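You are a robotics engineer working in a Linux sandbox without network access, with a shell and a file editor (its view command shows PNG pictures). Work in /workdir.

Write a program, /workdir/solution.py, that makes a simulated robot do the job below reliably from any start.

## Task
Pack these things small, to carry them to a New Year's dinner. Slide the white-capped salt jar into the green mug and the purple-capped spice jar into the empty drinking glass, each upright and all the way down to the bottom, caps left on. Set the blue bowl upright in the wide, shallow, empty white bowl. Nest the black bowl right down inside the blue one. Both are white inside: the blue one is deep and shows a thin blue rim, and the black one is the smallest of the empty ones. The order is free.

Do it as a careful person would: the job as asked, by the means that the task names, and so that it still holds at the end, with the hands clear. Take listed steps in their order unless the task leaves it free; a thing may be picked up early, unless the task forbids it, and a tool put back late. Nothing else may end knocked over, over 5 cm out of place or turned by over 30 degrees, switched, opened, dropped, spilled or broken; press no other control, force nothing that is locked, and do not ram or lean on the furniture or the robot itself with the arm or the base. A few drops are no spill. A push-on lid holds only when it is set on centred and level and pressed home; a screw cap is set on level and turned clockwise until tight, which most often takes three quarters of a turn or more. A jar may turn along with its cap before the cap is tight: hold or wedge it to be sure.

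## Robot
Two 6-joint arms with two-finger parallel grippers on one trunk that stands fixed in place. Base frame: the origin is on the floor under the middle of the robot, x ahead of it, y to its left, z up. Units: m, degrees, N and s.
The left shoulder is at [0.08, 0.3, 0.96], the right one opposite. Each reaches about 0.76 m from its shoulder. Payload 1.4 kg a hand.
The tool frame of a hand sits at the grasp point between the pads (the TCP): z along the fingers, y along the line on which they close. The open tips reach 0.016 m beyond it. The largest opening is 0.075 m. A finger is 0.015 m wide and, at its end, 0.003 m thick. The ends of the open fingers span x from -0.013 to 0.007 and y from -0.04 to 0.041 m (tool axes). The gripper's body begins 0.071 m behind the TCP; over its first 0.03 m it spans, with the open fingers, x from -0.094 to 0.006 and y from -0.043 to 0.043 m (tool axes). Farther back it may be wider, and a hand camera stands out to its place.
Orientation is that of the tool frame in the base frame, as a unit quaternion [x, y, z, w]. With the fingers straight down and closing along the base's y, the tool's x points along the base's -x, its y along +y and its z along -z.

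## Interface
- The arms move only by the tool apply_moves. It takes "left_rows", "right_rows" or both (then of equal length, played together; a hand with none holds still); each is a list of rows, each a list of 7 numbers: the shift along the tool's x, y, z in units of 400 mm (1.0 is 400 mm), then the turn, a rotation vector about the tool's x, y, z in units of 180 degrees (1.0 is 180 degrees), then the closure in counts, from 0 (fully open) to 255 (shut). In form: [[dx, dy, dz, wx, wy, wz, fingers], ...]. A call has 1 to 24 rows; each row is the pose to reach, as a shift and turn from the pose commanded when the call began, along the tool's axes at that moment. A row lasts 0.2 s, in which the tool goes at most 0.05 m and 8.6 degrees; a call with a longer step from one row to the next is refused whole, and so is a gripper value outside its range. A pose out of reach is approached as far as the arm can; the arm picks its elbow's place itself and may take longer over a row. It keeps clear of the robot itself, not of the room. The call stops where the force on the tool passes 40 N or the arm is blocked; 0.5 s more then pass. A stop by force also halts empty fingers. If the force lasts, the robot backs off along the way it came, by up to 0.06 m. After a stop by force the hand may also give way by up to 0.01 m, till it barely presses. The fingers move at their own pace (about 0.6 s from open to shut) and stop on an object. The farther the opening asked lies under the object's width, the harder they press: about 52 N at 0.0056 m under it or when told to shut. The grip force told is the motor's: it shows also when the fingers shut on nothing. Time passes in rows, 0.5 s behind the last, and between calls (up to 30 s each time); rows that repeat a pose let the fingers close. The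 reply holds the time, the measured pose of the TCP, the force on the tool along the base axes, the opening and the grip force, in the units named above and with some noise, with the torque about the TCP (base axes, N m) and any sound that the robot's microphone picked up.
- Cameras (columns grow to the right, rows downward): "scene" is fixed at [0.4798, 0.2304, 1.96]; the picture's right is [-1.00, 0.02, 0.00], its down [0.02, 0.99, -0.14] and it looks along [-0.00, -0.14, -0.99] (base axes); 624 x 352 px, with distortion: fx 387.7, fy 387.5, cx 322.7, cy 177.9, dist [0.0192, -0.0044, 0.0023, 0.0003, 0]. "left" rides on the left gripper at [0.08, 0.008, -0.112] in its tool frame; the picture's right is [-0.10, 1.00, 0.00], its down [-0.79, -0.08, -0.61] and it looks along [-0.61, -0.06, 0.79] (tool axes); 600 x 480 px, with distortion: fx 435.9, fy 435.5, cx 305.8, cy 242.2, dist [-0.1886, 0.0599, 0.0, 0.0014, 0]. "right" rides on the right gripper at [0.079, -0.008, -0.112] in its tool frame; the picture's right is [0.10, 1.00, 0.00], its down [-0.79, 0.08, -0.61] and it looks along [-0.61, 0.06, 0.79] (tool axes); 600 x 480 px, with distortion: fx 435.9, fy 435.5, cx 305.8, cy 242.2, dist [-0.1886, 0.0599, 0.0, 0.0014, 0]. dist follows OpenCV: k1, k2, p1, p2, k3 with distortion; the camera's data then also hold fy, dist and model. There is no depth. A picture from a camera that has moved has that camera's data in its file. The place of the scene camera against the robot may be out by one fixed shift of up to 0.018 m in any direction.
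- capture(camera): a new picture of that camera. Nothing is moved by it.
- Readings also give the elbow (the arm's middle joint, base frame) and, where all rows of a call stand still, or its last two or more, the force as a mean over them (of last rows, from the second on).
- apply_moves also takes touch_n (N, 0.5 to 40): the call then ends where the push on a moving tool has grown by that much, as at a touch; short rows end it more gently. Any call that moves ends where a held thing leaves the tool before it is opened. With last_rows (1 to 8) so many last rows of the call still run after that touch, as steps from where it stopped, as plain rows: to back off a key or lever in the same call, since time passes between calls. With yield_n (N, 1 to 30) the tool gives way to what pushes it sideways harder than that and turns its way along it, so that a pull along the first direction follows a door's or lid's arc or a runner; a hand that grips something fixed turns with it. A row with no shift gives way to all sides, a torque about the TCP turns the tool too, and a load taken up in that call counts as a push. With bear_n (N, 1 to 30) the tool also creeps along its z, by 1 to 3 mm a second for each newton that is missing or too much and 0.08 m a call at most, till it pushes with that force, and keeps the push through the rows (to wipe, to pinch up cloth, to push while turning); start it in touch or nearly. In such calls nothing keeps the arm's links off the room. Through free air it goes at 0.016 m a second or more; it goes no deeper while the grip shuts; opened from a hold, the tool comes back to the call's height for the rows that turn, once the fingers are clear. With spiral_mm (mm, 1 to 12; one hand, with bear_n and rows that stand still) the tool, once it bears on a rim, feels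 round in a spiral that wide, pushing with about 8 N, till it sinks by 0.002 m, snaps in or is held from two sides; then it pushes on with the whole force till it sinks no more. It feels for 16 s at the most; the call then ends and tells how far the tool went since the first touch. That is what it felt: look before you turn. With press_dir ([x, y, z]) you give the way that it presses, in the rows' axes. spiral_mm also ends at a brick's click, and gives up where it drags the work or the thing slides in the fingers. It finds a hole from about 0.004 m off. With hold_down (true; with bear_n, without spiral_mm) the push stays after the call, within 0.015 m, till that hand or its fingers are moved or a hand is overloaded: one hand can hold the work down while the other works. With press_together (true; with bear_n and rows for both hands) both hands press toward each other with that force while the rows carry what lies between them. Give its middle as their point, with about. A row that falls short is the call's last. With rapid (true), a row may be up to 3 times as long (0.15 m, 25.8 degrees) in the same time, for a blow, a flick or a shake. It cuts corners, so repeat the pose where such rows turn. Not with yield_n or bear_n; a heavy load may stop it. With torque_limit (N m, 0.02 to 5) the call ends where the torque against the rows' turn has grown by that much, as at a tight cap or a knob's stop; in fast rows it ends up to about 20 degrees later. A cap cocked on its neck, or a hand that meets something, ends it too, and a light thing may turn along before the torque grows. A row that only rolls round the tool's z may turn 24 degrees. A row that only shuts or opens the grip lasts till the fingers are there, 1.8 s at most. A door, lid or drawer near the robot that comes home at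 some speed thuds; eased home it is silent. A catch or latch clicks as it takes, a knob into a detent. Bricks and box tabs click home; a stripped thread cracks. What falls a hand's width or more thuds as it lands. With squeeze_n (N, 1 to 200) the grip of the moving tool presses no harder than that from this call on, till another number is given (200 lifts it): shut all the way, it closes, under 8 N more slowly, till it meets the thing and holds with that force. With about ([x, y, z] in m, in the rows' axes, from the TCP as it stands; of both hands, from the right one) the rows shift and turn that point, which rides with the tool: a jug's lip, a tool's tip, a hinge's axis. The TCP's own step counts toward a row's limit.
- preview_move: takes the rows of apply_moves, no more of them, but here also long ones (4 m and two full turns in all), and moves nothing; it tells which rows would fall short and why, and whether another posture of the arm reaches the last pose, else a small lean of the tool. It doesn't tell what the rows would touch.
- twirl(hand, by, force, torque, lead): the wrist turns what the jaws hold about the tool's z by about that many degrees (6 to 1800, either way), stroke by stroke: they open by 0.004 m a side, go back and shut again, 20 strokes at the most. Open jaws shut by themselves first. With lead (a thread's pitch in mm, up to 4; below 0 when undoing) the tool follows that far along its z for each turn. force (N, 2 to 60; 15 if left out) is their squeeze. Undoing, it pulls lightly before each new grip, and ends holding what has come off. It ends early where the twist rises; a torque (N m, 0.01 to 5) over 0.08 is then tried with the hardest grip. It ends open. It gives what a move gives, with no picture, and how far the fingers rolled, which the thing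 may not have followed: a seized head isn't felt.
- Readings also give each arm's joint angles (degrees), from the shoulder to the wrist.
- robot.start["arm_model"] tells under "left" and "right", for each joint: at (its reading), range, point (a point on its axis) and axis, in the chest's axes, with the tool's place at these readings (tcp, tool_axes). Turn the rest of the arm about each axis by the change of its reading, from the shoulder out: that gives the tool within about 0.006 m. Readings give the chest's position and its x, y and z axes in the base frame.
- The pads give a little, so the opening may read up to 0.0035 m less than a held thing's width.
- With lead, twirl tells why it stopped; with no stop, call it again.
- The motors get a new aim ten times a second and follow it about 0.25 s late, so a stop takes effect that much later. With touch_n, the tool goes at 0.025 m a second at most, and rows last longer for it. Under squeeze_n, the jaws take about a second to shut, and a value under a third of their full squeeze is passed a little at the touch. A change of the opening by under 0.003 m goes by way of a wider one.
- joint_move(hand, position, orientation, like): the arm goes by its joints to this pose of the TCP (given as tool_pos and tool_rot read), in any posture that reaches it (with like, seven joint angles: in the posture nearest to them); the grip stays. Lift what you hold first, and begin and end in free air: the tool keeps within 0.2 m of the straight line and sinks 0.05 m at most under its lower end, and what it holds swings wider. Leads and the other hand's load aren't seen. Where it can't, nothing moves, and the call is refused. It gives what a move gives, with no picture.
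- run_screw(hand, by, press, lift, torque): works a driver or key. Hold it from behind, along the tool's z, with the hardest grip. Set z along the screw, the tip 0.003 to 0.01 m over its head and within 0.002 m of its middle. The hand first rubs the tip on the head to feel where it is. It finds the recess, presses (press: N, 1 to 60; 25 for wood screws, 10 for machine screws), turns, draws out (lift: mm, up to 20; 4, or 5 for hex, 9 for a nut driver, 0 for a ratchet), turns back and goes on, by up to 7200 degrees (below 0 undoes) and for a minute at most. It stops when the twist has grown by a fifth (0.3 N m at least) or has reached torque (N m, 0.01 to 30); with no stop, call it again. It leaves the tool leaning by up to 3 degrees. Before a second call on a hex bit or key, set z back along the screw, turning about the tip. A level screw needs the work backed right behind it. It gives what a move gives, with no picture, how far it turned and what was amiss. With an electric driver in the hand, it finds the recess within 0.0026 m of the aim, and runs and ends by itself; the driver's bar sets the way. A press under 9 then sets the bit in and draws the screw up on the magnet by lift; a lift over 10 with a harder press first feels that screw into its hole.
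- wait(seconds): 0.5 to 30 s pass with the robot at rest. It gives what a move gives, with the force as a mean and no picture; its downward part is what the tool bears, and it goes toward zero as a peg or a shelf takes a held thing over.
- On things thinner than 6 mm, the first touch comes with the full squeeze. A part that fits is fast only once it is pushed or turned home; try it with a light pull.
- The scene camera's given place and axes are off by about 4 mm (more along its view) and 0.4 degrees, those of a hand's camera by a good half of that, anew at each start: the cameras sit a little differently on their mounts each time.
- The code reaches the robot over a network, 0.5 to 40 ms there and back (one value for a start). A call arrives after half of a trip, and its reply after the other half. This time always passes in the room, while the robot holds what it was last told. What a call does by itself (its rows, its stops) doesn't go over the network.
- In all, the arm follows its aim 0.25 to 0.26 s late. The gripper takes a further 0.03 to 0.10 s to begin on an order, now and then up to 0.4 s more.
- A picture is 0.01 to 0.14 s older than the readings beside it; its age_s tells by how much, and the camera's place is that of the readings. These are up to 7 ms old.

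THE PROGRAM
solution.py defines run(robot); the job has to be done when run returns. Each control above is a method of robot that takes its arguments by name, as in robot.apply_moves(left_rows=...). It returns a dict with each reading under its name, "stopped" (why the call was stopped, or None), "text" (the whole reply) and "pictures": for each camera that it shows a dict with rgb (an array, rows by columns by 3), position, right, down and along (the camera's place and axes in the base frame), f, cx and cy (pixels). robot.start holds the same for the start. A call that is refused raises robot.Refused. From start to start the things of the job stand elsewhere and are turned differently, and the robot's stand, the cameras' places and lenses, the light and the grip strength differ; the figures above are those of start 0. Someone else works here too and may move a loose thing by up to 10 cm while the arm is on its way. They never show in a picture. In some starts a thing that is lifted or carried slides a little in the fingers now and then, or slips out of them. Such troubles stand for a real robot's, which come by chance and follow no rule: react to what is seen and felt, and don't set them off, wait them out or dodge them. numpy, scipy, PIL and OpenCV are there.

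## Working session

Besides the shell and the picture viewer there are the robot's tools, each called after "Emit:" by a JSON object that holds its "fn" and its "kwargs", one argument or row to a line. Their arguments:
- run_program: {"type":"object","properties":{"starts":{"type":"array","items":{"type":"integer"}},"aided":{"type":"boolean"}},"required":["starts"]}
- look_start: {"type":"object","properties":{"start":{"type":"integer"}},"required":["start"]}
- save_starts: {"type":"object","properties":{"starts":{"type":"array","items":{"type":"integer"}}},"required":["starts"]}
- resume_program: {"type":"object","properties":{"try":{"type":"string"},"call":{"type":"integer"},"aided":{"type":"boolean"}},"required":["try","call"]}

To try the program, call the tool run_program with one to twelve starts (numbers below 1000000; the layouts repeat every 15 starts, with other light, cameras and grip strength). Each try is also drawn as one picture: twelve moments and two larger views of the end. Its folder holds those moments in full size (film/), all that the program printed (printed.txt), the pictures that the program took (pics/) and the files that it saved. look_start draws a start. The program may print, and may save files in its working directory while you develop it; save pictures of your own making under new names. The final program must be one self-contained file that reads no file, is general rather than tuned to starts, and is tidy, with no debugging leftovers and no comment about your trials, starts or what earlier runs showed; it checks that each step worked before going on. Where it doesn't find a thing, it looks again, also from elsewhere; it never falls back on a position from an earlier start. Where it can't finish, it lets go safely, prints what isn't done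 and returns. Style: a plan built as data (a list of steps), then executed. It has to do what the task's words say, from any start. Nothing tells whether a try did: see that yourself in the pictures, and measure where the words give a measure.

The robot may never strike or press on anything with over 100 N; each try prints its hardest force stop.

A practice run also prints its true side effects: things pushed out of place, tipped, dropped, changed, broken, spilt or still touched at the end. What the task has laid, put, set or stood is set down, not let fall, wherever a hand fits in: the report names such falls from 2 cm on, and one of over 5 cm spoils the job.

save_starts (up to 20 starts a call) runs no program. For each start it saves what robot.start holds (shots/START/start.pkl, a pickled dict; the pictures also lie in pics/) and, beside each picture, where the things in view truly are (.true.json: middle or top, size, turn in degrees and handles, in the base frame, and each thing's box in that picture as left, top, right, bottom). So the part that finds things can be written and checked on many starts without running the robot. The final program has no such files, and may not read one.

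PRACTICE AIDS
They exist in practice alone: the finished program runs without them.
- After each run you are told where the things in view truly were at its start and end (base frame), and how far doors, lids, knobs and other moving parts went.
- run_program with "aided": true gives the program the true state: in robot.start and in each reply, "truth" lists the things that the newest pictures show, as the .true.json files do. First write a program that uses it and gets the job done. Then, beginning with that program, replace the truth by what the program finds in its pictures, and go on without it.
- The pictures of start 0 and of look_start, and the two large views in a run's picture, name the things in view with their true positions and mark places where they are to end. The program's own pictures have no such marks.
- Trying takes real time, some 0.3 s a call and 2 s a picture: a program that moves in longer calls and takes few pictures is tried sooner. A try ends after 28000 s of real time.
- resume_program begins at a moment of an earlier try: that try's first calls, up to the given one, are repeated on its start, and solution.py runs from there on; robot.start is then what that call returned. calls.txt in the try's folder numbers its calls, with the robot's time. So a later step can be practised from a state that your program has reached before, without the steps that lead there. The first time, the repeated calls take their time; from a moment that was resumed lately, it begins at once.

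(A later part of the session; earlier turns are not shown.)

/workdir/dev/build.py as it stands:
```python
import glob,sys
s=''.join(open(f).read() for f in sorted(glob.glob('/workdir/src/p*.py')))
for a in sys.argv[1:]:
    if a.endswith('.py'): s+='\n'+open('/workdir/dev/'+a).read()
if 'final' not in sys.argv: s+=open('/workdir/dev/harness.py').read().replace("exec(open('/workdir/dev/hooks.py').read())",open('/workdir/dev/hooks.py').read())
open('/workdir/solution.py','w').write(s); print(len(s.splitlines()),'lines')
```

Emit:
{"fn": "run_program", "kwargs": {
  "starts": [190,191,192,193,194,195,196,197]
}}

```text
start 190: the program ran to its end; ended at 675 s after 473 calls; force stops 0; side effects: none; picture: runs/036_start190/film.png
truly, at the start (base frame, m): coarse salt jar middle [0.665, -0.29, 0.954], turned -90.0 degrees; mug middle [0.733, -0.082, 0.961], turned -140.0 degrees; garlic powder jar middle [0.682, 0.142, 0.957], turned 171.0 degrees; tumbler middle [0.631, 0.275, 0.96], turned -4.0 degrees; noodle bowl middle [0.501, -0.382, 0.956], turned -83.0 degrees; pasta bowl middle [0.502, -0.07, 0.936], turned -82.0 degrees; cereal bowl middle [0.48, 0.21, 0.948], turned 109.0 degrees; top drawer middle [0.628, -0.349, 0.784], slid to 0.0 (shut 0.0, open 0.475); coarse salt cap middle [0.665, -0.29, 0.989], turned -90.0 degrees; second drawer middle [0.628, -0.349, 0.639], slid to 0.0 (shut 0.0, open 0.475); garlic powder cap middle [0.682, 0.142, 0.995], turned 171.0 degrees; pan cupboard door middle [0.429, 0.141, 0.513], turned to 0.0 degrees (shut 0.0, open 108.0); black pepper jar middle [0.725, -0.365, 0.957], turned -70.0 degrees; black pepper cap middle [0.725, -0.365, 0.995], turned -70.0 degrees; oven mode dial middle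 [0.367, -0.73, 0.812], turned to 0.0 degrees (shut 0.0, open 270.0)
truly, at the end (base frame, m): coarse salt jar middle [0.751, -0.074, 0.961], turned -51.0 degrees; mug middle [0.736, -0.084, 0.961], turned -137.0 degrees; garlic powder jar middle [0.629, 0.274, 0.969], turned 131.0 degrees; tumbler middle [0.631, 0.274, 0.96], turned -3.0 degrees; noodle bowl middle [0.501, -0.072, 0.963], turned -43.0 degrees; pasta bowl middle [0.502, -0.07, 0.936], turned -82.0 degrees; cereal bowl middle [0.501, -0.074, 0.972], turned 56.0 degrees
truly, parts that move: top drawer slides from 0 (shut) to 475 (open) mm: 0 at the start, 0 to 0 on the way, 0 at the end; second drawer slides from 0 (shut) to 475 (open) mm: 0 at the start, 0 to 0 on the way, 0 at the end; pan cupboard door turns from 0 (shut) to 108 (open) degrees: 0 at the start, 0 to 0 on the way, 0 at the end; oven mode dial turns from 0 (shut) to 270 (open) degrees: 0 at the start, 0 to 0 on the way, 0 at the end; rear left burner knob turns from 0 (shut) to 150 (open) degrees: 0 at the start, 0 to 0 on the way, 0 at the end; pepper mill crank turns from 0 (shut) to 360 (open) degrees: 0 at the start, 0 to 0 on the way, 0 at the end; kitchen scale tare button slides from 0 (shut) to 2 (open) mm: -0 at the start, -0 to -0 on the way, -0 at the end; front left burner knob turns from 0 (shut) to 150 (open) degrees: 0 at the start, 0 to 0 on the way, 0 at the end
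the fingers haven't taken the black bowl well
the fingers haven't taken the black bowl well
the fingers haven't taken the black bowl well
right arm: the salt jar has slipped out

start 191: the program ran to its end; ended at 376 s after 261 calls; force stops 0; side effects: none; picture: runs/036_start191/film.png
truly, at the start (base frame, m): coarse salt jar middle [0.665, -0.09, 0.954], turned -90.0 degrees; mug middle [0.749, 0.073, 0.961], turned -11.0 degrees; garlic powder jar middle [0.708, 0.196, 0.957], turned 11.0 degrees; tumbler middle [0.642, 0.41, 0.96], turned -70.0 degrees; noodle bowl middle [0.523, -0.084, 0.956], turned -95.0 degrees; pasta bowl middle [0.488, 0.196, 0.936], turned 87.0 degrees; cereal bowl middle [0.479, 0.479, 0.948], turned -67.0 degrees; teaspoon middle [0.545, -0.541, 0.921], turned -90.0 degrees; top drawer middle [0.628, -0.149, 0.784], slid to 0.0 (shut 0.0, open 0.475); pan cupboard door middle [0.429, 0.341, 0.513], turned to 0.0 degrees (shut 0.0, open 108.0); rear left burner knob middle [0.719, -0.393, 0.925], turned to 0.0 degrees (shut 0.0, open 150.0); coarse salt cap middle [0.665, -0.09, 0.989], turned -90.0 degrees; second drawer middle [0.628, -0.149, 0.639], slid to 0.0 (shut 0.0, open 0.475); black pepper jar middle [0.725, -0.165, 0.957], turned -70.0 degrees
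truly, at the end (base frame, m): coarse salt jar middle [0.729, 0.078, 0.961], turned -58.0 degrees; mug middle [0.748, 0.075, 0.961], turned -9.0 degrees; garlic powder jar middle [0.642, 0.409, 0.969], turned 84.0 degrees; tumbler middle [0.642, 0.41, 0.96], turned -70.0 degrees; noodle bowl middle [0.497, 0.195, 0.963], turned -86.0 degrees; pasta bowl middle [0.488, 0.196, 0.936], turned 87.0 degrees; cereal bowl middle [0.497, 0.194, 0.971], turned -106.0 degrees; oven mode dial middle [0.367, -0.53, 0.812], turned to 0.0 degrees (shut 0.0, open 270.0); teaspoon middle [0.545, -0.541, 0.921], turned -90.0 degrees; rice glass middle [0.54, -0.65, 0.96], turned -90.0 degrees
truly, parts that move: top drawer slides from 0 (shut) to 475 (open) mm: 0 at the start, 0 to 0 on the way, 0 at the end; pan cupboard door turns from 0 (shut) to 108 (open) degrees: 0 at the start, 0 to 0 on the way, 0 at the end; rear left burner knob turns from 0 (shut) to 150 (open) degrees: 0 at the start, 0 to 0 on the way, 0 at the end; second drawer slides from 0 (shut) to 475 (open) mm: 0 at the start, 0 to 0 on the way, 0 at the end; oven mode dial turns from 0 (shut) to 270 (open) degrees: 0 at the start, 0 to 0 on the way, 0 at the end; pepper mill crank turns from 0 (shut) to 360 (open) degrees: 0 at the start, 0 to 0 on the way, 0 at the end; kitchen scale tare button slides from 0 (shut) to 2 (open) mm: -0 at the start, -0 to -0 on the way, -0 at the end; front left burner knob turns from 0 (shut) to 150 (open) degrees: 0 at the start, 0 to 0 on the way, 0 at the end

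start 192: the program ran to its end; ended at 501 s after 340 calls; force stops 0; side effects: none; picture: runs/036_start192/film.png
truly, at the start (base frame, m): coarse salt jar middle [0.665, -0.29, 0.954], turned -90.0 degrees; mug middle [0.734, -0.062, 0.961], turned -144.0 degrees; garlic powder jar middle [0.688, 0.072, 0.957], turned 67.0 degrees; tumbler middle [0.632, 0.199, 0.96], turned 101.0 degrees; noodle bowl middle [0.499, -0.318, 0.956], turned 12.0 degrees; pasta bowl middle [0.505, -0.065, 0.936], turned 8.0 degrees; cereal bowl middle [0.478, 0.209, 0.948], turned -88.0 degrees; top drawer middle [0.628, -0.349, 0.784], slid to 0.0 (shut 0.0, open 0.475); coarse salt cap middle [0.665, -0.29, 0.989], turned -90.0 degrees; second drawer middle [0.628, -0.349, 0.639], slid to 0.0 (shut 0.0, open 0.475); pan cupboard door middle [0.429, 0.141, 0.513], turned to 0.0 degrees (shut 0.0, open 108.0); black pepper jar middle [0.725, -0.365, 0.957], turned -70.0 degrees; black pepper cap middle [0.725, -0.365, 0.995], turned -70.0 degrees
truly, at the end (base frame, m): coarse salt jar middle [0.755, -0.05, 0.961], turned -65.0 degrees; mug middle [0.737, -0.06, 0.961], turned -146.0 degrees; garlic powder jar middle [0.636, 0.195, 0.969], turned 24.0 degrees; tumbler middle [0.632, 0.199, 0.96], turned 101.0 degrees; noodle bowl middle [0.503, -0.064, 0.963], turned 46.0 degrees; pasta bowl middle [0.505, -0.065, 0.936], turned 8.0 degrees; cereal bowl middle [0.506, -0.065, 0.972], turned -131.0 degrees
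truly, parts that move: top drawer slides from 0 (shut) to 475 (open) mm: 0 at the start, 0 to 0 on the way, 0 at the end; second drawer slides from 0 (shut) to 475 (open) mm: 0 at the start, 0 to 0 on the way, 0 at the end; pan cupboard door turns from 0 (shut) to 108 (open) degrees: 0 at the start, 0 to 0 on the way, 0 at the end; pepper mill crank turns from 0 (shut) to 360 (open) degrees: 0 at the start, 0 to 0 on the way, 0 at the end; kitchen scale tare button slides from 0 (shut) to 2 (open) mm: -0 at the start, -0 to -0 on the way, -0 at the end; oven mode dial turns from 0 (shut) to 270 (open) degrees: 0 at the start, 0 to 0 on the way, 0 at the end; rear left burner knob turns from 0 (shut) to 150 (open) degrees: 0 at the start, 0 to 0 on the way, 0 at the end; front left burner knob turns from 0 (shut) to 150 (open) degrees: 0 at the start, 0 to 0 on the way, 0 at the end
right arm: the salt jar has slipped out

start 193: the program ran to its end; ended at 364 s after 258 calls; force stops 0; side effects: none; picture: runs/036_start193/film.png
truly, at the start (base frame, m): coarse salt jar middle [0.665, -0.19, 0.954], turned -90.0 degrees; mug middle [0.746, -0.08, 0.961], turned 79.0 degrees; garlic powder jar middle [0.704, 0.123, 0.957], turned 81.0 degrees; tumbler middle [0.647, 0.286, 0.96], turned 163.0 degrees; noodle bowl middle [0.487, -0.228, 0.956], turned 82.0 degrees; pasta bowl middle [0.53, 0.06, 0.936], turned -90.0 degrees; cereal bowl middle [0.491, 0.342, 0.948], turned 105.0 degrees; oven mode dial middle [0.367, -0.63, 0.812], turned to 0.0 degrees (shut 0.0, open 270.0); top drawer middle [0.628, -0.249, 0.784], slid to 0.0 (shut 0.0, open 0.475); coarse salt cap middle [0.665, -0.19, 0.989], turned -90.0 degrees; pan cupboard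 door middle [0.429, 0.241, 0.513], turned to 0.0 degrees (shut 0.0, open 108.0); second drawer middle [0.628, -0.249, 0.639], slid to 0.0 (shut 0.0, open 0.475); black pepper jar middle [0.725, -0.265, 0.957], turned -70.0 degrees; teaspoon middle [0.545, -0.641, 0.921], turned -90.0 degrees; black pepper cap middle [0.725, -0.265, 0.995], turned -70.0 degrees
truly, at the end (base frame, m): coarse salt jar middle [0.75, -0.098, 0.961], turned -88.0 degrees; mug middle [0.748, -0.079, 0.961], turned 77.0 degrees; garlic powder jar middle [0.645, 0.288, 0.969], turned 148.0 degrees; tumbler middle [0.646, 0.287, 0.96], turned 162.0 degrees; noodle bowl middle [0.527, 0.058, 0.963], turned 113.0 degrees; pasta bowl middle [0.53, 0.06, 0.936], turned -90.0 degrees; cereal bowl middle [0.528, 0.057, 0.973], turned 68.0 degrees; oven mode dial middle [0.367, -0.63, 0.812], turned to 0.0 degrees (shut 0.0, open 270.0)
truly, parts that move: oven mode dial turns from 0 (shut) to 270 (open) degrees: 0 at the start, 0 to 0 on the way, 0 at the end; top drawer slides from 0 (shut) to 475 (open) mm: 0 at the start, 0 to 0 on the way, 0 at the end; pan cupboard door turns from 0 (shut) to 108 (open) degrees: 0 at the start, 0 to 0 on the way, 0 at the end; second drawer slides from 0 (shut) to 475 (open) mm: 0 at the start, 0 to 0 on the way, 0 at the end; rear left burner knob turns from 0 (shut) to 150 (open) degrees: 0 at the start, 0 to 0 on the way, 0 at the end; pepper mill crank turns from 0 (shut) to 360 (open) degrees: 0 at the start, 0 to 0 on the way, 0 at the end; kitchen scale tare button slides from 0 (shut) to 2 (open) mm: -0 at the start, -0 to -0 on the way, -0 at the end; front left burner knob turns from 0 (shut) to 150 (open) degrees: 0 at the start, 0 to 0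 on the way, 0 at the end

start 194: the program ran to its end; ended at 506 s after 331 calls; force stops 0; side effects: none; picture: runs/036_start194/film.png
truly, at the start (base frame, m): coarse salt jar middle [0.715, -0.24, 0.954], turned -90.0 degrees; mug middle [0.779, -0.088, 0.961], turned 159.0 degrees; garlic powder jar middle [0.758, 0.042, 0.957], turned 146.0 degrees; tumbler middle [0.685, 0.19, 0.96], turned -153.0 degrees; noodle bowl middle [0.541, -0.241, 0.956], turned 76.0 degrees; pasta bowl middle [0.58, 0.01, 0.936], turned -90.0 degrees; cereal bowl middle [0.536, 0.362, 0.948], turned -73.0 degrees; top drawer middle [0.678, -0.299, 0.784], slid to 0.0 (shut 0.0, open 0.475); pan cupboard door middle [0.479, 0.191, 0.513], turned to 0.0 degrees (shut 0.0, open 108.0); coarse salt cap middle [0.715, -0.24, 0.989], turned -90.0 degrees; second drawer middle [0.678, -0.299, 0.639], slid to 0.0 (shut 0.0, open 0.475)
truly, at the end (base frame, m): coarse salt jar middle [0.8, -0.094, 0.961], turned -74.0 degrees; mug middle [0.779, -0.088, 0.961], turned 159.0 degrees; garlic powder jar middle [0.684, 0.191, 0.969], turned 171.0 degrees; tumbler middle [0.685, 0.19, 0.96], turned -154.0 degrees; noodle bowl middle [0.548, 0.021, 0.963], turned 103.0 degrees; pasta bowl middle [0.547, 0.019, 0.936], turned -91.0 degrees; cereal bowl middle [0.547, 0.02, 0.973], turned -124.0 degrees
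truly, parts that move: top drawer slides from 0 (shut) to 475 (open) mm: 0 at the start, 0 to 0 on the way, 0 at the end; pan cupboard door turns from 0 (shut) to 108 (open) degrees: 0 at the start, 0 to 0 on the way, 0 at the end; second drawer slides from 0 (shut) to 475 (open) mm: 0 at the start, 0 to 0 on the way, 0 at the end; pepper mill crank turns from 0 (shut) to 360 (open) degrees: 0 at the start, 0 to 0 on the way, 0 at the end; rear left burner knob turns from 0 (shut) to 150 (open) degrees: 0 at the start, 0 to 0 on the way, 0 at the end; kitchen scale tare button slides from 0 (shut) to 2 (open) mm: -0 at the start, -0 to -0 on the way, -0 at the end; oven mode dial turns from 0 (shut) to 270 (open) degrees: 0 at the start, 0 to 0 on the way, 0 at the end; front left burner knob turns from 0 (shut) to 150 (open) degrees: 0 at the start, 0 to 0 on the way, 0 at the end

start 195: the program ran to its end; ended at 447 s after 306 calls; force stops 0; side effects: none; picture: runs/036_start195/film.png
truly, at the start (base frame, m): coarse salt jar middle [0.665, -0.14, 0.954], turned -90.0 degrees; mug middle [0.7, 0.095, 0.961], turned -161.0 degrees; garlic powder jar middle [0.665, 0.231, 0.957], turned -162.0 degrees; tumbler middle [0.645, 0.337, 0.96], turned -78.0 degrees; noodle bowl middle [0.505, -0.168, 0.956], turned -72.0 degrees; pasta bowl middle [0.489, 0.086, 0.936], turned -180.0 degrees; cereal bowl middle [0.487, 0.357, 0.948], turned -95.0 degrees; top drawer middle [0.628, -0.199, 0.784], slid to 0.0 (shut 0.0, open 0.475); garlic powder cap middle [0.665, 0.231, 0.995], turned -162.0 degrees; pan cupboard door middle [0.429, 0.291, 0.513], turned to 0.0 degrees (shut 0.0, open 108.0); coarse salt cap middle [0.665, -0.14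, 0.989], turned -90.0 degrees; second drawer middle [0.628, -0.199, 0.639], slid to 0.0 (shut 0.0, open 0.475); black pepper jar middle [0.725, -0.215, 0.957], turned -70.0 degrees; black pepper cap middle [0.725, -0.215, 0.995], turned -70.0 degrees
truly, at the end (base frame, m): mug middle [0.705, 0.099, 0.961], turned -165.0 degrees; garlic powder jar middle [0.645, 0.336, 0.969], turned -144.0 degrees; tumbler middle [0.645, 0.337, 0.96], turned -78.0 degrees; noodle bowl middle [0.488, 0.087, 0.963], turned -43.0 degrees; pasta bowl middle [0.489, 0.086, 0.936], turned -180.0 degrees; cereal bowl middle [0.489, 0.087, 0.972], turned -144.0 degrees; teaspoon middle [0.545, -0.591, 0.921], turned -90.0 degrees; rice glass middle [0.54, -0.7, 0.96], turned -90.0 degrees
truly, parts that move: top drawer slides from 0 (shut) to 475 (open) mm: 0 at the start, 0 to 0 on the way, 0 at the end; pan cupboard door turns from 0 (shut) to 108 (open) degrees: 0 at the start, 0 to 0 on the way, 0 at the end; second drawer slides from 0 (shut) to 475 (open) mm: 0 at the start, 0 to 0 on the way, 0 at the end; rear left burner knob turns from 0 (shut) to 150 (open) degrees: 0 at the start, 0 to 0 on the way, 0 at the end; pepper mill crank turns from 0 (shut) to 360 (open) degrees: 0 at the start, 0 to 0 on the way, 0 at the end; kitchen scale tare button slides from 0 (shut) to 2 (open) mm: -0 at the start, -0 to -0 on the way, -0 at the end; oven mode dial turns from 0 (shut) to 270 (open) degrees: 0 at the start, 0 to 0 on the way, 0 at the end; front left burner knob turns from 0 (shut) to 150 (open) degrees: 0 at the start, 0 to 0 on the way, 0 at the end

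start 196: the program ran to its end; ended at 545 s after 378 calls; force stops 0; side effects: none; picture: runs/036_start196/film.png
truly, at the start (base frame, m): coarse salt jar middle [0.665, -0.09, 0.954], turned -90.0 degrees; mug middle [0.733, 0.039, 0.961], turned 47.0 degrees; garlic powder jar middle [0.703, 0.242, 0.957], turned 118.0 degrees; tumbler middle [0.659, 0.507, 0.96], turned -89.0 degrees; noodle bowl middle [0.495, -0.076, 0.956], turned -84.0 degrees; pasta bowl middle [0.507, 0.168, 0.936], turned 85.0 degrees; cereal bowl middle [0.5, 0.472, 0.948], turned -140.0 degrees; teaspoon middle [0.545, -0.541, 0.921], turned -90.0 degrees; top drawer middle [0.628, -0.149, 0.784], slid to 0.0 (shut 0.0, open 0.475); pan cupboard door middle [0.429, 0.341, 0.513], turned to 0.0 degrees (shut 0.0, open 108.0); garlic powder cap middle [0.703, 0.242, 0.995], turned 118.0 degrees; rice glass middle [0.54, -0.65, 0.96], turned -90.0 degrees; rear left burner knob middle [0.719, -0.393, 0.925], turned to 0.0 degrees (shut 0.0, open 150.0); coarse salt cap middle [0.665, -0.09, 0.989], turned -90.0 degrees; second drawer middle [0.628, -0.149, 0.639], slid to 0.0 (shut 0.0, open 0.475); black pepper jar middle [0.725, -0.165, 0.957], turned -70.0 degrees
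truly, at the end (base frame, m): coarse salt jar middle [0.73, 0.026, 0.961], turned -81.0 degrees; mug middle [0.735, 0.039, 0.961], turned 51.0 degrees; garlic powder jar middle [0.664, 0.515, 0.969], turned -143.0 degrees; tumbler middle [0.659, 0.507, 0.96], turned -90.0 degrees; noodle bowl middle [0.506, 0.169, 0.963], turned -58.0 degrees; pasta bowl middle [0.507, 0.168, 0.936], turned 85.0 degrees; cereal bowl middle [0.506, 0.169, 0.972], turned -177.0 degrees; oven mode dial middle [0.367, -0.53, 0.812], turned to 0.0 degrees (shut 0.0, open 270.0); teaspoon middle [0.545, -0.541, 0.921], turned -90.0 degrees; rice glass middle [0.54, -0.65, 0.96], turned -90.0 degrees
truly, parts that move: top drawer slides from 0 (shut) to 475 (open) mm: 0 at the start, 0 to 0 on the way, 0 at the end; pan cupboard door turns from 0 (shut) to 108 (open) degrees: 0 at the start, 0 to 0 on the way, 0 at the end; rear left burner knob turns from 0 (shut) to 150 (open) degrees: 0 at the start, 0 to 0 on the way, 0 at the end; second drawer slides from 0 (shut) to 475 (open) mm: 0 at the start, 0 to 0 on the way, 0 at the end; oven mode dial turns from 0 (shut) to 270 (open) degrees: 0 at the start, 0 to 0 on the way, 0 at the end; pepper mill crank turns from 0 (shut) to 360 (open) degrees: 0 at the start, 0 to 0 on the way, 0 at the end; kitchen scale tare button slides from 0 (shut) to 2 (open) mm: -0 at the start, -0 to -0 on the way, -0 at the end; front left burner knob turns from 0 (shut) to 150 (open) degrees: 0 at the start, 0 to 0 on the way, 0 at the end
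the blue bowl has slid in the fingers

start 197: the program ran to its end; ended at 420 s after 303 calls; force stops 0; side effects: none; picture: runs/036_start197/film.png
truly, at the start (base frame, m): coarse salt jar middle [0.665, -0.29, 0.954], turned -90.0 degrees; mug middle [0.714, -0.156, 0.961], turned -159.0 degrees; garlic powder jar middle [0.704, 0.131, 0.957], turned -4.0 degrees; tumbler middle [0.635, 0.268, 0.96], turned -2.0 degrees; noodle bowl middle [0.52, -0.37, 0.956], turned 89.0 degrees; pasta bowl middle [0.497, -0.101, 0.936], turned -84.0 degrees; cereal bowl middle [0.469, 0.215, 0.948], turned 168.0 degrees; top drawer middle [0.628, -0.349, 0.784], slid to 0.0 (shut 0.0, open 0.475); coarse salt cap middle [0.665, -0.29, 0.989], turned -90.0 degrees; second drawer middle [0.628, -0.349, 0.639], slid to 0.0 (shut 0.0, open 0.475); pan cupboard door middle [0.429, 0.141, 0.513], turned to 0.0 degrees (shut 0.0, open 108.0); black pepper jar middle [0.725, -0.365, 0.957], turned -70.0 degrees; black pepper cap middle [0.725, -0.365, 0.995], turned -70.0 degrees; garlic powder cap middle [0.704, 0.131, 0.995], turned -4.0 degrees
truly, at the end (base frame, m): coarse salt jar middle [0.737, -0.149, 0.961], turned -56.0 degrees; mug middle [0.716, -0.157, 0.961], turned -158.0 degrees; garlic powder jar middle [0.637, 0.264, 0.969], turned -30.0 degrees; tumbler middle [0.635, 0.267, 0.96], turned -2.0 degrees; noodle bowl middle [0.496, -0.1, 0.963], turned 119.0 degrees; pasta bowl middle [0.497, -0.101, 0.936], turned -84.0 degrees; cereal bowl middle [0.497, -0.101, 0.973], turned 127.0 degrees
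truly, parts that move: top drawer slides from 0 (shut) to 475 (open) mm: 0 at the start, 0 to 0 on the way, 0 at the end; second drawer slides from 0 (shut) to 475 (open) mm: 0 at the start, 0 to 0 on the way, 0 at the end; pan cupboard door turns from 0 (shut) to 108 (open) degrees: 0 at the start, 0 to 0 on the way, 0 at the end; rear left burner knob turns from 0 (shut) to 150 (open) degrees: 0 at the start, 0 to 0 on the way, 0 at the end; pepper mill crank turns from 0 (shut) to 360 (open) degrees: 0 at the start, 0 to 0 on the way, 0 at the end; kitchen scale tare button slides from 0 (shut) to 2 (open) mm: -0 at the start, -0 to -0 on the way, -0 at the end; oven mode dial turns from 0 (shut) to 270 (open) degrees: 0 at the start, 0 to 0 on the way, 0 at the end; front left burner knob turns from 0 (shut) to 150 (open) degrees: 0 at the start, 0 to 0 on the way, 0 at the end
the black bowl isn't at its place
left arm: the black bowl has slipped out
```

View /workdir/runs/036_start195/film.png

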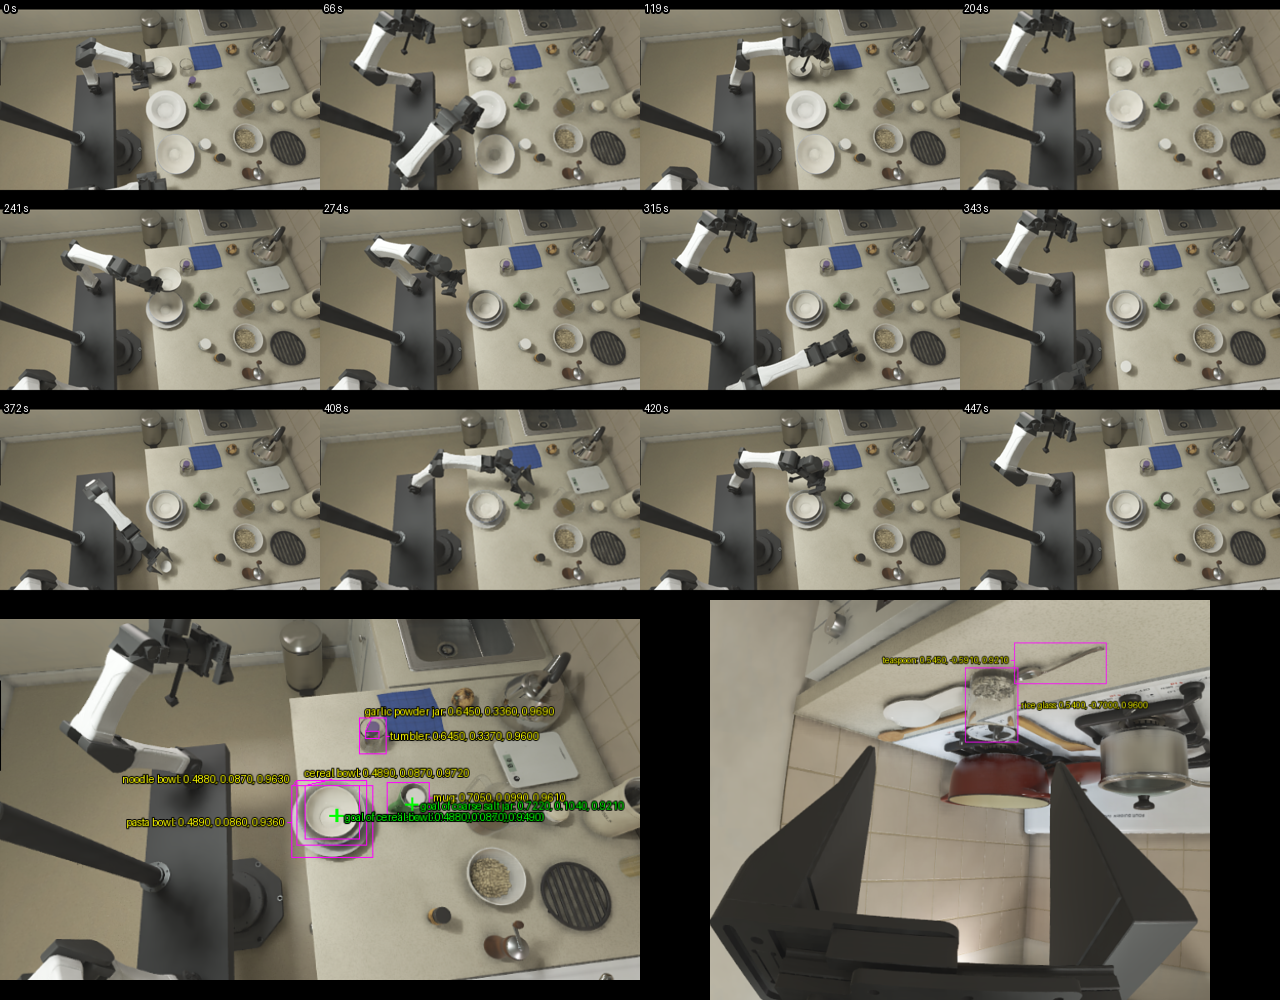

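```bash
cd /workdir; ls runs/036_start190; head -5 runs/036_start190/calls.txt | cut -c1-250; grep -n "squeeze" runs/036_start190/calls.txt | cut -c1-250; python3 dev/build.py
```

```text
calls.txt
film
film.png
pics
printed.txt
solution.py
1 1.8 s apply_moves
2 3.7 s apply_moves
3 6.0 s apply_moves
4 7.8 s apply_moves
5 9.7 s apply_moves
2133 lines
```

Emit:
{"fn": "run_program", "kwargs": {
  "starts": [190],
  "aided": true
}}

```text
start 190: the program ran to its end; ended at 512 s after 357 calls; force stops 0; side effects: none; picture: runs/037_start190/film.png
truly, at the start (base frame, m): coarse salt jar middle [0.665, -0.29, 0.954], turned -90.0 degrees; mug middle [0.733, -0.082, 0.961], turned -140.0 degrees; garlic powder jar middle [0.682, 0.142, 0.957], turned 171.0 degrees; tumbler middle [0.631, 0.275, 0.96], turned -4.0 degrees; noodle bowl middle [0.501, -0.382, 0.956], turned -83.0 degrees; pasta bowl middle [0.502, -0.07, 0.936], turned -82.0 degrees; cereal bowl middle [0.48, 0.21, 0.948], turned 109.0 degrees; top drawer middle [0.628, -0.349, 0.784], slid to 0.0 (shut 0.0, open 0.475); coarse salt cap middle [0.665, -0.29, 0.989], turned -90.0 degrees; second drawer middle [0.628, -0.349, 0.639], slid to 0.0 (shut 0.0, open 0.475); garlic powder cap middle [0.682, 0.142, 0.995], turned 171.0 degrees; pan cupboard door middle [0.429, 0.141, 0.513], turned to 0.0 degrees (shut 0.0, open 108.0); black pepper jar middle [0.725, -0.365, 0.957], turned -70.0 degrees; black pepper cap middle [0.725, -0.365, 0.995], turned -70.0 degrees; oven mode dial middle [0.367, -0.73, 0.812], turned to 0.0 degrees (shut 0.0, open 270.0)
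truly, at the end (base frame, m): coarse salt jar middle [0.756, -0.069, 0.961], turned -49.0 degrees; mug middle [0.737, -0.083, 0.961], turned -137.0 degrees; garlic powder jar middle [0.632, 0.275, 0.969], turned 130.0 degrees; tumbler middle [0.631, 0.275, 0.96], turned -4.0 degrees; noodle bowl middle [0.504, -0.072, 0.963], turned -43.0 degrees; pasta bowl middle [0.502, -0.07, 0.936], turned -82.0 degrees; cereal bowl middle [0.504, -0.074, 0.972], turned 60.0 degrees
truly, parts that move: top drawer slides from 0 (shut) to 475 (open) mm: 0 at the start, 0 to 0 on the way, 0 at the end; second drawer slides from 0 (shut) to 475 (open) mm: 0 at the start, 0 to 0 on the way, 0 at the end; pan cupboard door turns from 0 (shut) to 108 (open) degrees: 0 at the start, 0 to 0 on the way, 0 at the end; oven mode dial turns from 0 (shut) to 270 (open) degrees: 0 at the start, 0 to 0 on the way, 0 at the end; rear left burner knob turns from 0 (shut) to 150 (open) degrees: 0 at the start, 0 to 0 on the way, 0 at the end; pepper mill crank turns from 0 (shut) to 360 (open) degrees: 0 at the start, 0 to 0 on the way, 0 at the end; kitchen scale tare button slides from 0 (shut) to 2 (open) mm: -0 at the start, -0 to -0 on the way, -0 at the end; front left burner knob turns from 0 (shut) to 150 (open) degrees: 0 at the start, 0 to 0 on the way, 0 at the end
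the fingers haven't taken the black bowl well
right arm: the salt jar has slipped out
Not done: the salt jar isn't seen in the green mug.
```

```bash
cd /workdir && awk '/MOVE black/{f=1} f' runs/037_start190/debug.txt | cut -c1-200 | grep -E "MOVE|==|LOOK|squeeze|settled|bla[0-9]" | head -40; echo ......; awk '/MOVE salt/{f=1} f' runs/037_start190/debug.txt | cut -c1-200 | grep -v "  miss" | tail -60
```

```text
MOVE black ('left', 'merit', 23, 'pitch', 9, 'blue', array([ 0.5 , -0.08,  0.94]), array([0., 0., 1.]))
== pick 
LOOK   hand [-0.6 -0.2  0.3] blue[-1.9 -5.4  0.5] black[-0.6 -5.8  0.5]
       whi87/115 blu64/98 bla56/73 sal27/27 spi27/27 mug41/46 gla41/48 pep27/27 || whi23/37 blu38/38 bla104/110 spi75/105 mug71/105 gla69/102
    settled [-2.1  0.6 -1.4] [0.1 0.2 0. ] sag [ 0.2 -0.   0.6 -0.3 -0.4  0.6]
LOOK   hand [-0.5  0.2 -0.6] blue[-1.8 -5.2  0.5] black[-0.7 -5.5 -0.4]
       whi85/115 blu63/98 bla44/57 sal27/27 spi27/27 mug41/46 gla34/48 pep27/27 || whi38/38 blu60/63 bla87/87 sal16/30 spi38/77 mug110/120 gla20/59
LOOK   hand [ 0.  -0.4 -0.4] blue[-1.8 -5.5  0.4] black[-0.1 -5.9  0.1]
       whi82/115 blu69/98 bla44/59 sal27/27 spi27/27 mug40/46 gla38/48 pep27/27 || whi31/31 blu17/24 bla117/117 spi15/21 mug83/96 gla17/48
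    settled [-0.5 -1.3  1.7] [-0.1 -0.  -0.4] sag [ 0.2 -0.3  0.8 -0.5 -0.3  0.5]
LOOK   hand [-0.8 -1.   0.4] blue[-1.8 -5.7  0.4] black[ 0.  -5.8  0.4]
       whi80/115 blu72/98 bla43/60 sal27/27 spi27/27 mug41/46 gla35/48 pep27/27 || whi27/27 bla99/108 spi15/15 mug89/101
  #163 l n2 t224 d[0. 0. 0.] p[445.3 142.9 980.9] F[-2.1, 0.2, 1.0] w8.8 g47.4 {'squeeze_n': 50}  
== TROUBLE the fingers haven't taken the black bowl well
    settled [ 0.2 -1.3 -0.5] [-0.2  0.2 -0.1] sag [ 0.2 -0.1  0.5 -0.4 -0.3  0.3]
LOOK  UNSEEN {'black'} blue[-1.8 -5.4  0.4] black[ 3.  -6.8  0.4]
       whi89/115 blu68/98 bla60/89 sal27/27 spi27/27 mug41/46 gla36/48 pep27/27
== seek black
LOOK  UNSEEN {'black'} hand [0.3 0.3 0.9] blue[-2.1 -5.8  0.3] black[ 3.  -6.8  0.4]
       whi88/115 blu66/98 bla74/89 sal27/27 spi27/27 mug40/46 gla37/48 pep27/27 || whi54/59 blu129/129 bla75/207 sal38/44 spi22/43 mug7/11 gla30/34 pep0/25
MOVE black ('left', 'merit', 23, 'pitch', 9, 'blue', array([ 0.5 , -0.08,  0.94]), array([0., 0., 1.]))
== pick 
LOOK   hand [ 0.1  0.5 -0.1] blue[-2.  -5.6  0.3] black[-0.7 -6.   0.4]
       whi85/115 blu66/98 bla55/73 sal27/27 spi27/27 mug41/46 gla41/48 pep27/27 || whi25/38 blu41/41 bla106/113 spi68/97 mug66/97 gla66/92
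    settled [-0.6  0.4  3.8] [-0.4 -0.7  0.1] sag [ 0.3 -0.1  1.  -0.9 -0.6  0.4]
LOOK   hand [-0.   0.2 -0.7] blue[-1.8 -5.4  0.3] black[-0.4 -5.7  0.2]
       whi86/115 blu64/98 bla43/58 sal27/27 spi27/27 mug41/46 gla35/48 pep27/27 || whi38/38 blu50/54 bla89/89 sal10/17 spi37/66 mug114/129 gla19/57
LOOK   hand [ 0.3 -0.3 -0.5] blue[-1.8 -5.6  0.3] black[-0.  -6.   0.3]
       whi83/115 blu70/98 bla43/60 sal27/27 spi27/27 mug40/46 gla43/48 pep27/27 || whi31/32 blu15/23 bla119/119 spi17/20 mug87/101 gla17/48
    settled [-0.5 -2.   1.1] [ 0.2  0.5 -0.4] sag [ 0.3 -0.2  0.8 -0.6 -0.6  0.4]
LOOK   hand [-0.7 -0.8  0.2] blue[-1.8 -5.7  0.3] black[-0.1 -6.1  0.4]
       whi79/115 blu74/98 bla43/61 sal27/27 spi27/27 mug41/46 gla36/48 pep27/27 || whi27/27 bla100/111 spi11/15 mug88/100
  #193 l n2 t262 d[0. 0. 0.] p[449.2 148.1 990. ] F[-0.5, -0.4, 2.6] w3.4 g56.0 {'squeeze_n': 50}  
    settled [-0.1  0.1  1.7] [-0.4 -0.3 -0. ] sag [-0.1 -1.3 -0.8 -4.3  2.4  2.9]
LOOK   hand [-0.4  0.6 -1. ] grip [  8.2 -10.6   0.7] [ 5.5 -1.1 -5.8] score 0.70 blue[-1.9 -6.2  0.3] black[ 1.1 -5.2  0.5]tilt7.5/8
       whi80/115 blu65/98 bla47/62 sal27/27 spi27/27 mug40/46 gla36/48 pep27/27 || whi47/55 blu131/133 bla77/84 sal22/32 spi21/35 mug36/43 gla8/54 pep21/25
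== place 
LOOK   hand [ 0.7  0.7 -0.2] grip [ 0. -0.  0.] [-0.  0. -0.] score 0.65 blue[-1.1 -4.6  0.3] black[ 0.2 -4.1  1. ]
       whi41/83 blu52/66 bla48/63 sal28/28 spi27/27 mug40/46 gla35/48 pep27/27 || whi16/28 blu109/142 bla84/84 mug0/145
    settled [-0.7  2.1 -2.9] [0.4 0.3 0.2] sag [-0.8 -1.3 -0.5 -4.2  2.4  2.9]
......
  #315 r n5 t453 d[15.75 -0.76  2.56] p[ 450.7 -428.6 1011.3] F[2.3, -1.3, 2.1] w74.8 g0.0   
LOOK   hand [0.3 0.3 1.1] salt[-3.7 -8.1  0.6] mug[-0.1 -7.6 -0. ]
       whi82/115 blu35/98 bla76/76 sal20/27 spi27/27 mug40/46 gla36/48 pep27/27 || sal28/39
  #318 r n5 t455 d[17.46 -2.31  1.81] p[ 449.2 -429.1  993.3] F[-0.9, -0.2, 2.4] w74.8 g0.1   
  #319 r n3 t456 d[-1.81 -0.4   1.7 ] p[ 449.1 -429.7  992.1] F[-1.7, 1.1, 0.8] w74.8 g0.0   
  #320 r n3 t457 d[-4.92  1.07  1.25] p[ 450.7 -429.7  993.9] F[-0.6, 0.6, -1.5] w74.8 g0.0   
    settled [ 0.4 -0.5  1.8] [ 0.1 -0.3 -0.3] sag [ 0.5 -0.5  0.1 -0.8 -0.5 -0. ]
LOOK   hand [0.2 0.6 0.3] salt[-3.8 -8.3  0.5] mug[-0.1 -7.6 -0.1]
       whi81/115 blu35/98 bla76/76 sal18/21 spi27/27 mug40/46 gla35/48 pep27/27 || sal21/83
  #323 r n2 t459 d[0. 0. 0.] p[ 451.2 -430.   994.4] F[-0.8, 0.5, -0.6] w51.8 g46.9 {'squeeze_n': 50}  
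  #324 r n6 t461 d[-38.61   1.42  -6.74] p[ 448.  -428.9 1017.5] F[0.1, -1.3, -3.5] w51.8 g47.0   
  #325 r n3 t462 d[-11.83  -0.5    1.2 ] p[ 448.9 -430.6 1025.4] F[0.9, 1.0, -6.6] w51.8 g47.6   
    settled [ 1.9 -0.   3.5] [-0.2 -0.7  0.1] sag [ 0.5 -0.9 -0.7 -1.8 -0.4  0.2]
LOOK   hand [0. 0. 0.] grip [ 0.4 -0.5 -0. ] [-1.  -0.  -0.2] score 0.98 salt[-3.6 -7.3  1.4]tilt0.5/1 mug[-0.1 -7.6 -0.1]
       whi82/115 blu35/98 bla76/76 sal11/14 spi27/27 mug40/46 gla36/48 pep27/27 || sal22/83
== place 
    route foot z [ 31.  31.  31.  31.  31.  32.  48. 121. 122.] tilt [ 0.  0.  0.  0.  0.  2.  5.  8. 11.]
  #328 r n19 t468 d[-45.94 327.76 149.59] p[ 702.7 -176.4 1080.7] F[2.3, 0.5, 0.2] w51.8 g46.7   
LOOK   hand [ 1.  -2.1  0.3] grip [ 0. -0. -0.] [-0.  0. -0.] score 0.78 salt[-0.9 -6.9  2.5]tilt6.9/6 mug[-0.2 -7.5 -0. ]
       whi80/115 blu35/98 bla76/76 sal12/16 spi27/27 mug40/46 gla36/48 pep27/27 || sal7/83 mug1/32
    route foot z [ 88. 103. 111. 118. 120. 120. 119. 120. 121. 119.] tilt [ 7.  5.  3.  0.  0.  1.  4.  7. 10. 12.]
  #331 r n9 t471 d[-26.64  82.28  61.38] p[ 720.6  -76.1 1114. ] F[1.3, 0.3, 1.7] w51.8 g47.4   
  #332 r n3 t472 d[ 1.22 -4.14 -0.67] p[ 721.8  -77.  1110.2] F[-3.5, -0.2, 0.0] w51.8 g46.9   
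    settled [ 0.5 -1.2  0.5] [ 0.   0.2 -0. ] sag [ 0.3 -0.1 -1.2 -1.8  0.1 -0.1]
LOOK   hand [0. 0. 0.] grip [ 0.  0. -0.] [-0. -0.  0.] score 0.78 salt[-0.  -8.3  2.1]tilt12.2/11 mug[-0.4 -7.8 -0. ]
       whi72/86 blu27/85 bla76/76 sal20/22 spi27/27 mug16/25 gla35/48 pep27/27 || sal11/83
  #335 r n5 t475 d[16.35 -1.07  1.22] p[ 724.1  -76.5 1092.7] F[-6.5, -0.8, -1.1] w51.8 g47.0   
  #336 r n4 t476 d[12.85 -1.83  2.58] p[ 728.   -76.  1080.1] F[-15.3, -3.8, -4.5] w51.8 g46.9   
  #337 r n4 t477 d[15.66 -1.22  2.55] p[ 731.8  -76.4 1064.1] F[-14.4, -3.2, -3.7] w51.8 g47.0   
  #338 r n5 t479 d[16.54  3.55  5.03] p[ 734.7  -72.9 1047.3] F[-10.2, -0.9, -1.9] w51.8 g47.3   
  #339 r n5 t481 d[19.93 -5.8   3.08] p[ 739.   -73.9 1030.5] F[4.7, 0.2, 0.0] w51.8 g47.4   
  #340 r n6 t482 d[18.47  4.19  0.2 ] p[ 739.8  -72.8 1023.7] F[10.3, 2.4, 1.9] w51.8 g47.2   
  #341 r n4 t484 d[-6.21 -1.36  1.03] p[ 739.8  -72.7 1024.5] F[10.6, 3.1, 0.3] w51.8 g46.9   
    SET DOWN [-1.8 -0.6 -6.3] [-0.3  2.8  0.2] sag [ 0.4 -0.5 -0.7  0.1 -0.3 -0. ] foot [751.8 -77.2 944.6] tilt 2.8 true (array([ 0.75, -0.07,  0.98]), 2)
== let_go 
  #342 r n2 t486 d[0. 0. 0.] p[ 741.2  -73.7 1026.3] F[-1.3, -0.4, -0.7] w59.8 g0.0   
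  #343 r n12 t489 d[-89.83  13.17 -26.71] p[ 720.5  -73.8 1104.7] F[8.3, 2.8, 1.2] w59.8 g0.1   
  #344 r n3 t490 d[-7.65 -3.54 -0.68] p[ 721.   -75.  1109.8] F[-1.2, -1.3, -1.9] w59.8 g0.0   
    settled [ 0.8 -2.   0.4] [-0.  -0.2 -0.1] sag [ 0.2 -0.6 -0.7 -0.5 -0.2 -0. ]
  #345 r n2 t491 d[0. 0. 0.] p[ 721.  -75. 1110.] F[-1.4, 0.1, -2.0] w74.8 g0.0   
  #346 r n2 t492 d[0. 0. 0.] p[ 721.   -75.  1110.2] F[-0.5, 0.1, -2.6] w74.8 g0.0   
  #347 r n21 t497 d[ -90.71   29.69 -621.11] p[ 221.6 -456.3 1170.2] F[1.1, 0.3, 2.0] w74.8 g0.0   
  #348 r n2 t498 d[0. 0. 0.] p[ 221.6 -456.4 1170.2] F[1.1, -0.3, 2.3] w74.8 g0.0   
LOOK  UNSEEN {'salt'} salt[-4.2 -8.2 -0.5] mug[ 0.5 -7.7 -0. ]
       whi80/115 blu35/98 bla76/76 sal23/28 spi27/27 mug34/46 gla36/48 pep27/27
== seek salt
  #351 r n17 t502 d[ 60.71 502.95  69.53] p[ 589.3 -119.1 1080.9] F[-7.3, -2.5, -4.0] w74.8 g0.1   
  #352 r n2 t503 d[0. 0. 0.] p[ 589.2 -118.9 1080.9] F[-6.4, -2.5, -3.1] w74.8 g0.1   
LOOK  UNSEEN {'salt'} hand [-1.7 -0.5  0.2] salt[-4.2 -8.2 -0.5] mug[ 0.3 -7.  -0.5]
       whi60/70 blu0/61 bla31/47 sal23/28 spi27/27 mug35/46 gla34/48 pep27/27 || blu34/36 bla31/31 sal0/49 mug75/237
EXAMINED salt[-260.5   -5.3    2.4]
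   foot salt  (array([495.5, -74.3, 923.4]), 'tilt', 0.0, 'in', 'blue', ['41/48', '0/0'])
  #355 r n2 t507 d[0. 0. 0.] p[ 589.3 -118.8 1081. ] F[-6.5, -2.1, -3.4] w74.8 g0.0   
  #356 r n17 t511 d[ 229.62 -215.96 -400.72] p[ 225.4 -455.7 1168.5] F[1.5, -0.1, 3.3] w74.8 g0.1   
  #357 r n2 t512 d[0. 0. 0.] p[ 225.4 -455.7 1168.5] F[1.4, 0.0, 2.4] w74.8 g0.1   
MOVE salt None
MOVE salt None
MOVE salt None
== TROUBLE Not done: the salt jar isn't seen in the green mug.
cpu 122.443285712
```

```bash
cd /workdir && ls runs/037_start190/look*.jpg | tail -8; python3 - <<'E'
import cv2,numpy as np
d='runs/037_start190/'
ims=[cv2.imread(d+f'look{n}.jpg') for n in('354s','354h','354sf','354hf')]
cv2.imwrite('view/m.png',np.vstack([np.hstack(ims[:2]),np.hstack(ims[2:])]))
E
sed -n 1,50p runs/037_start190/debug.txt | grep -v "^  #" | cut -c1-200 | head -24
```

```text
runs/037_start190/look330s.jpg
runs/037_start190/look334h.jpg
runs/037_start190/look334s.jpg
runs/037_start190/look349s.jpg
runs/037_start190/look354h.jpg
runs/037_start190/look354hf.jpg
runs/037_start190/look354s.jpg
runs/037_start190/look354sf.jpg
       miss [ 1.6 -0.3  0.2] [-0.1 -0.6 -0.1] sag [0. 0. 0. 0. 0. 0.]
       miss [1.5 0.6 1.1] [-0.  -0.2  0.1] sag [ 0.   0.2 -0.4  0.1  0.   0. ]
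found white[ 0.5 -9.   0.6] blue[ -1.4 -12.9   0.5] black[ 1.8 -6.1  0. ] salt[ -0.  -11.7   0. ] spice[ 2.1 -7.2  0. ] mug[  2.2 -10.5   0.5] glass[ 3.  -6.8 -0. ]
missing set() edge 0.3977631621323313
calibrated white[-1.3 -5.8  1.4] blue[-2.4 -8.   0.8] black[-0.1 -5.8  0.1] salt[-1.2 -8.6 -0.5] spice[ 0.1 -6.7 -0.4] mug[ 0.  -8.6  0.4] glass[ 0.3 -6.4 -0.2]
left joints [-0.58  0.11 -0.3   2.05  0.6  -0.42] base [ 6.89 -3.28 -4.31] tip [-1.49 -0.27 -1.25] [ 0.21 -0.02 -0.  ] mount [  78.87    7.06 -115.69]
right joints [-0.56  0.26  0.51  0.89  0.29 -1.88] base [ 0.59 -2.48  2.41] tip [-0.77  0.08  0.14] [-0.23 -0.15 -0.03] mount [  79.14   -5.55 -109.81]
  l [-0.1   0.68  1.13] [-0.27 -0.17  0.22] whi58/58 bla193/195 sal21/30 spi60/78 gla26/26 pep0/9
  l [ 0.23 -0.09 -0.64] [ 0.07 -0.11  0.12] whi93/97 blu69/76 sal64/67
  l [-0.21 -0.84 -0.56] [ 0.09  0.04 -0.3 ] whi27/27 bla34/34 spi82/111 mug156/190 gla48/111
  l [-0.1  -0.54 -0.02] [0.   0.05 0.  ] whi51/51 blu73/94 sal61/68 spi48/48 mug177/214 pep4/17
  l [-0.41  0.94  0.87] [0.09 0.03 0.06] whi78/92 bla0/6 sal50/51 spi2/20 mug36/36
  l [ 0.65 -0.19 -0.82] [ 0.16 -0.07 -0.03] whi136/145 blu84/92 sal59/63 mug50/52 pep0/25
  r [-0.39 -1.1   0.98] [ 0.19 -0.33 -0.12] blu118/153 sal12/14 mug56/57 pep25/25
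```

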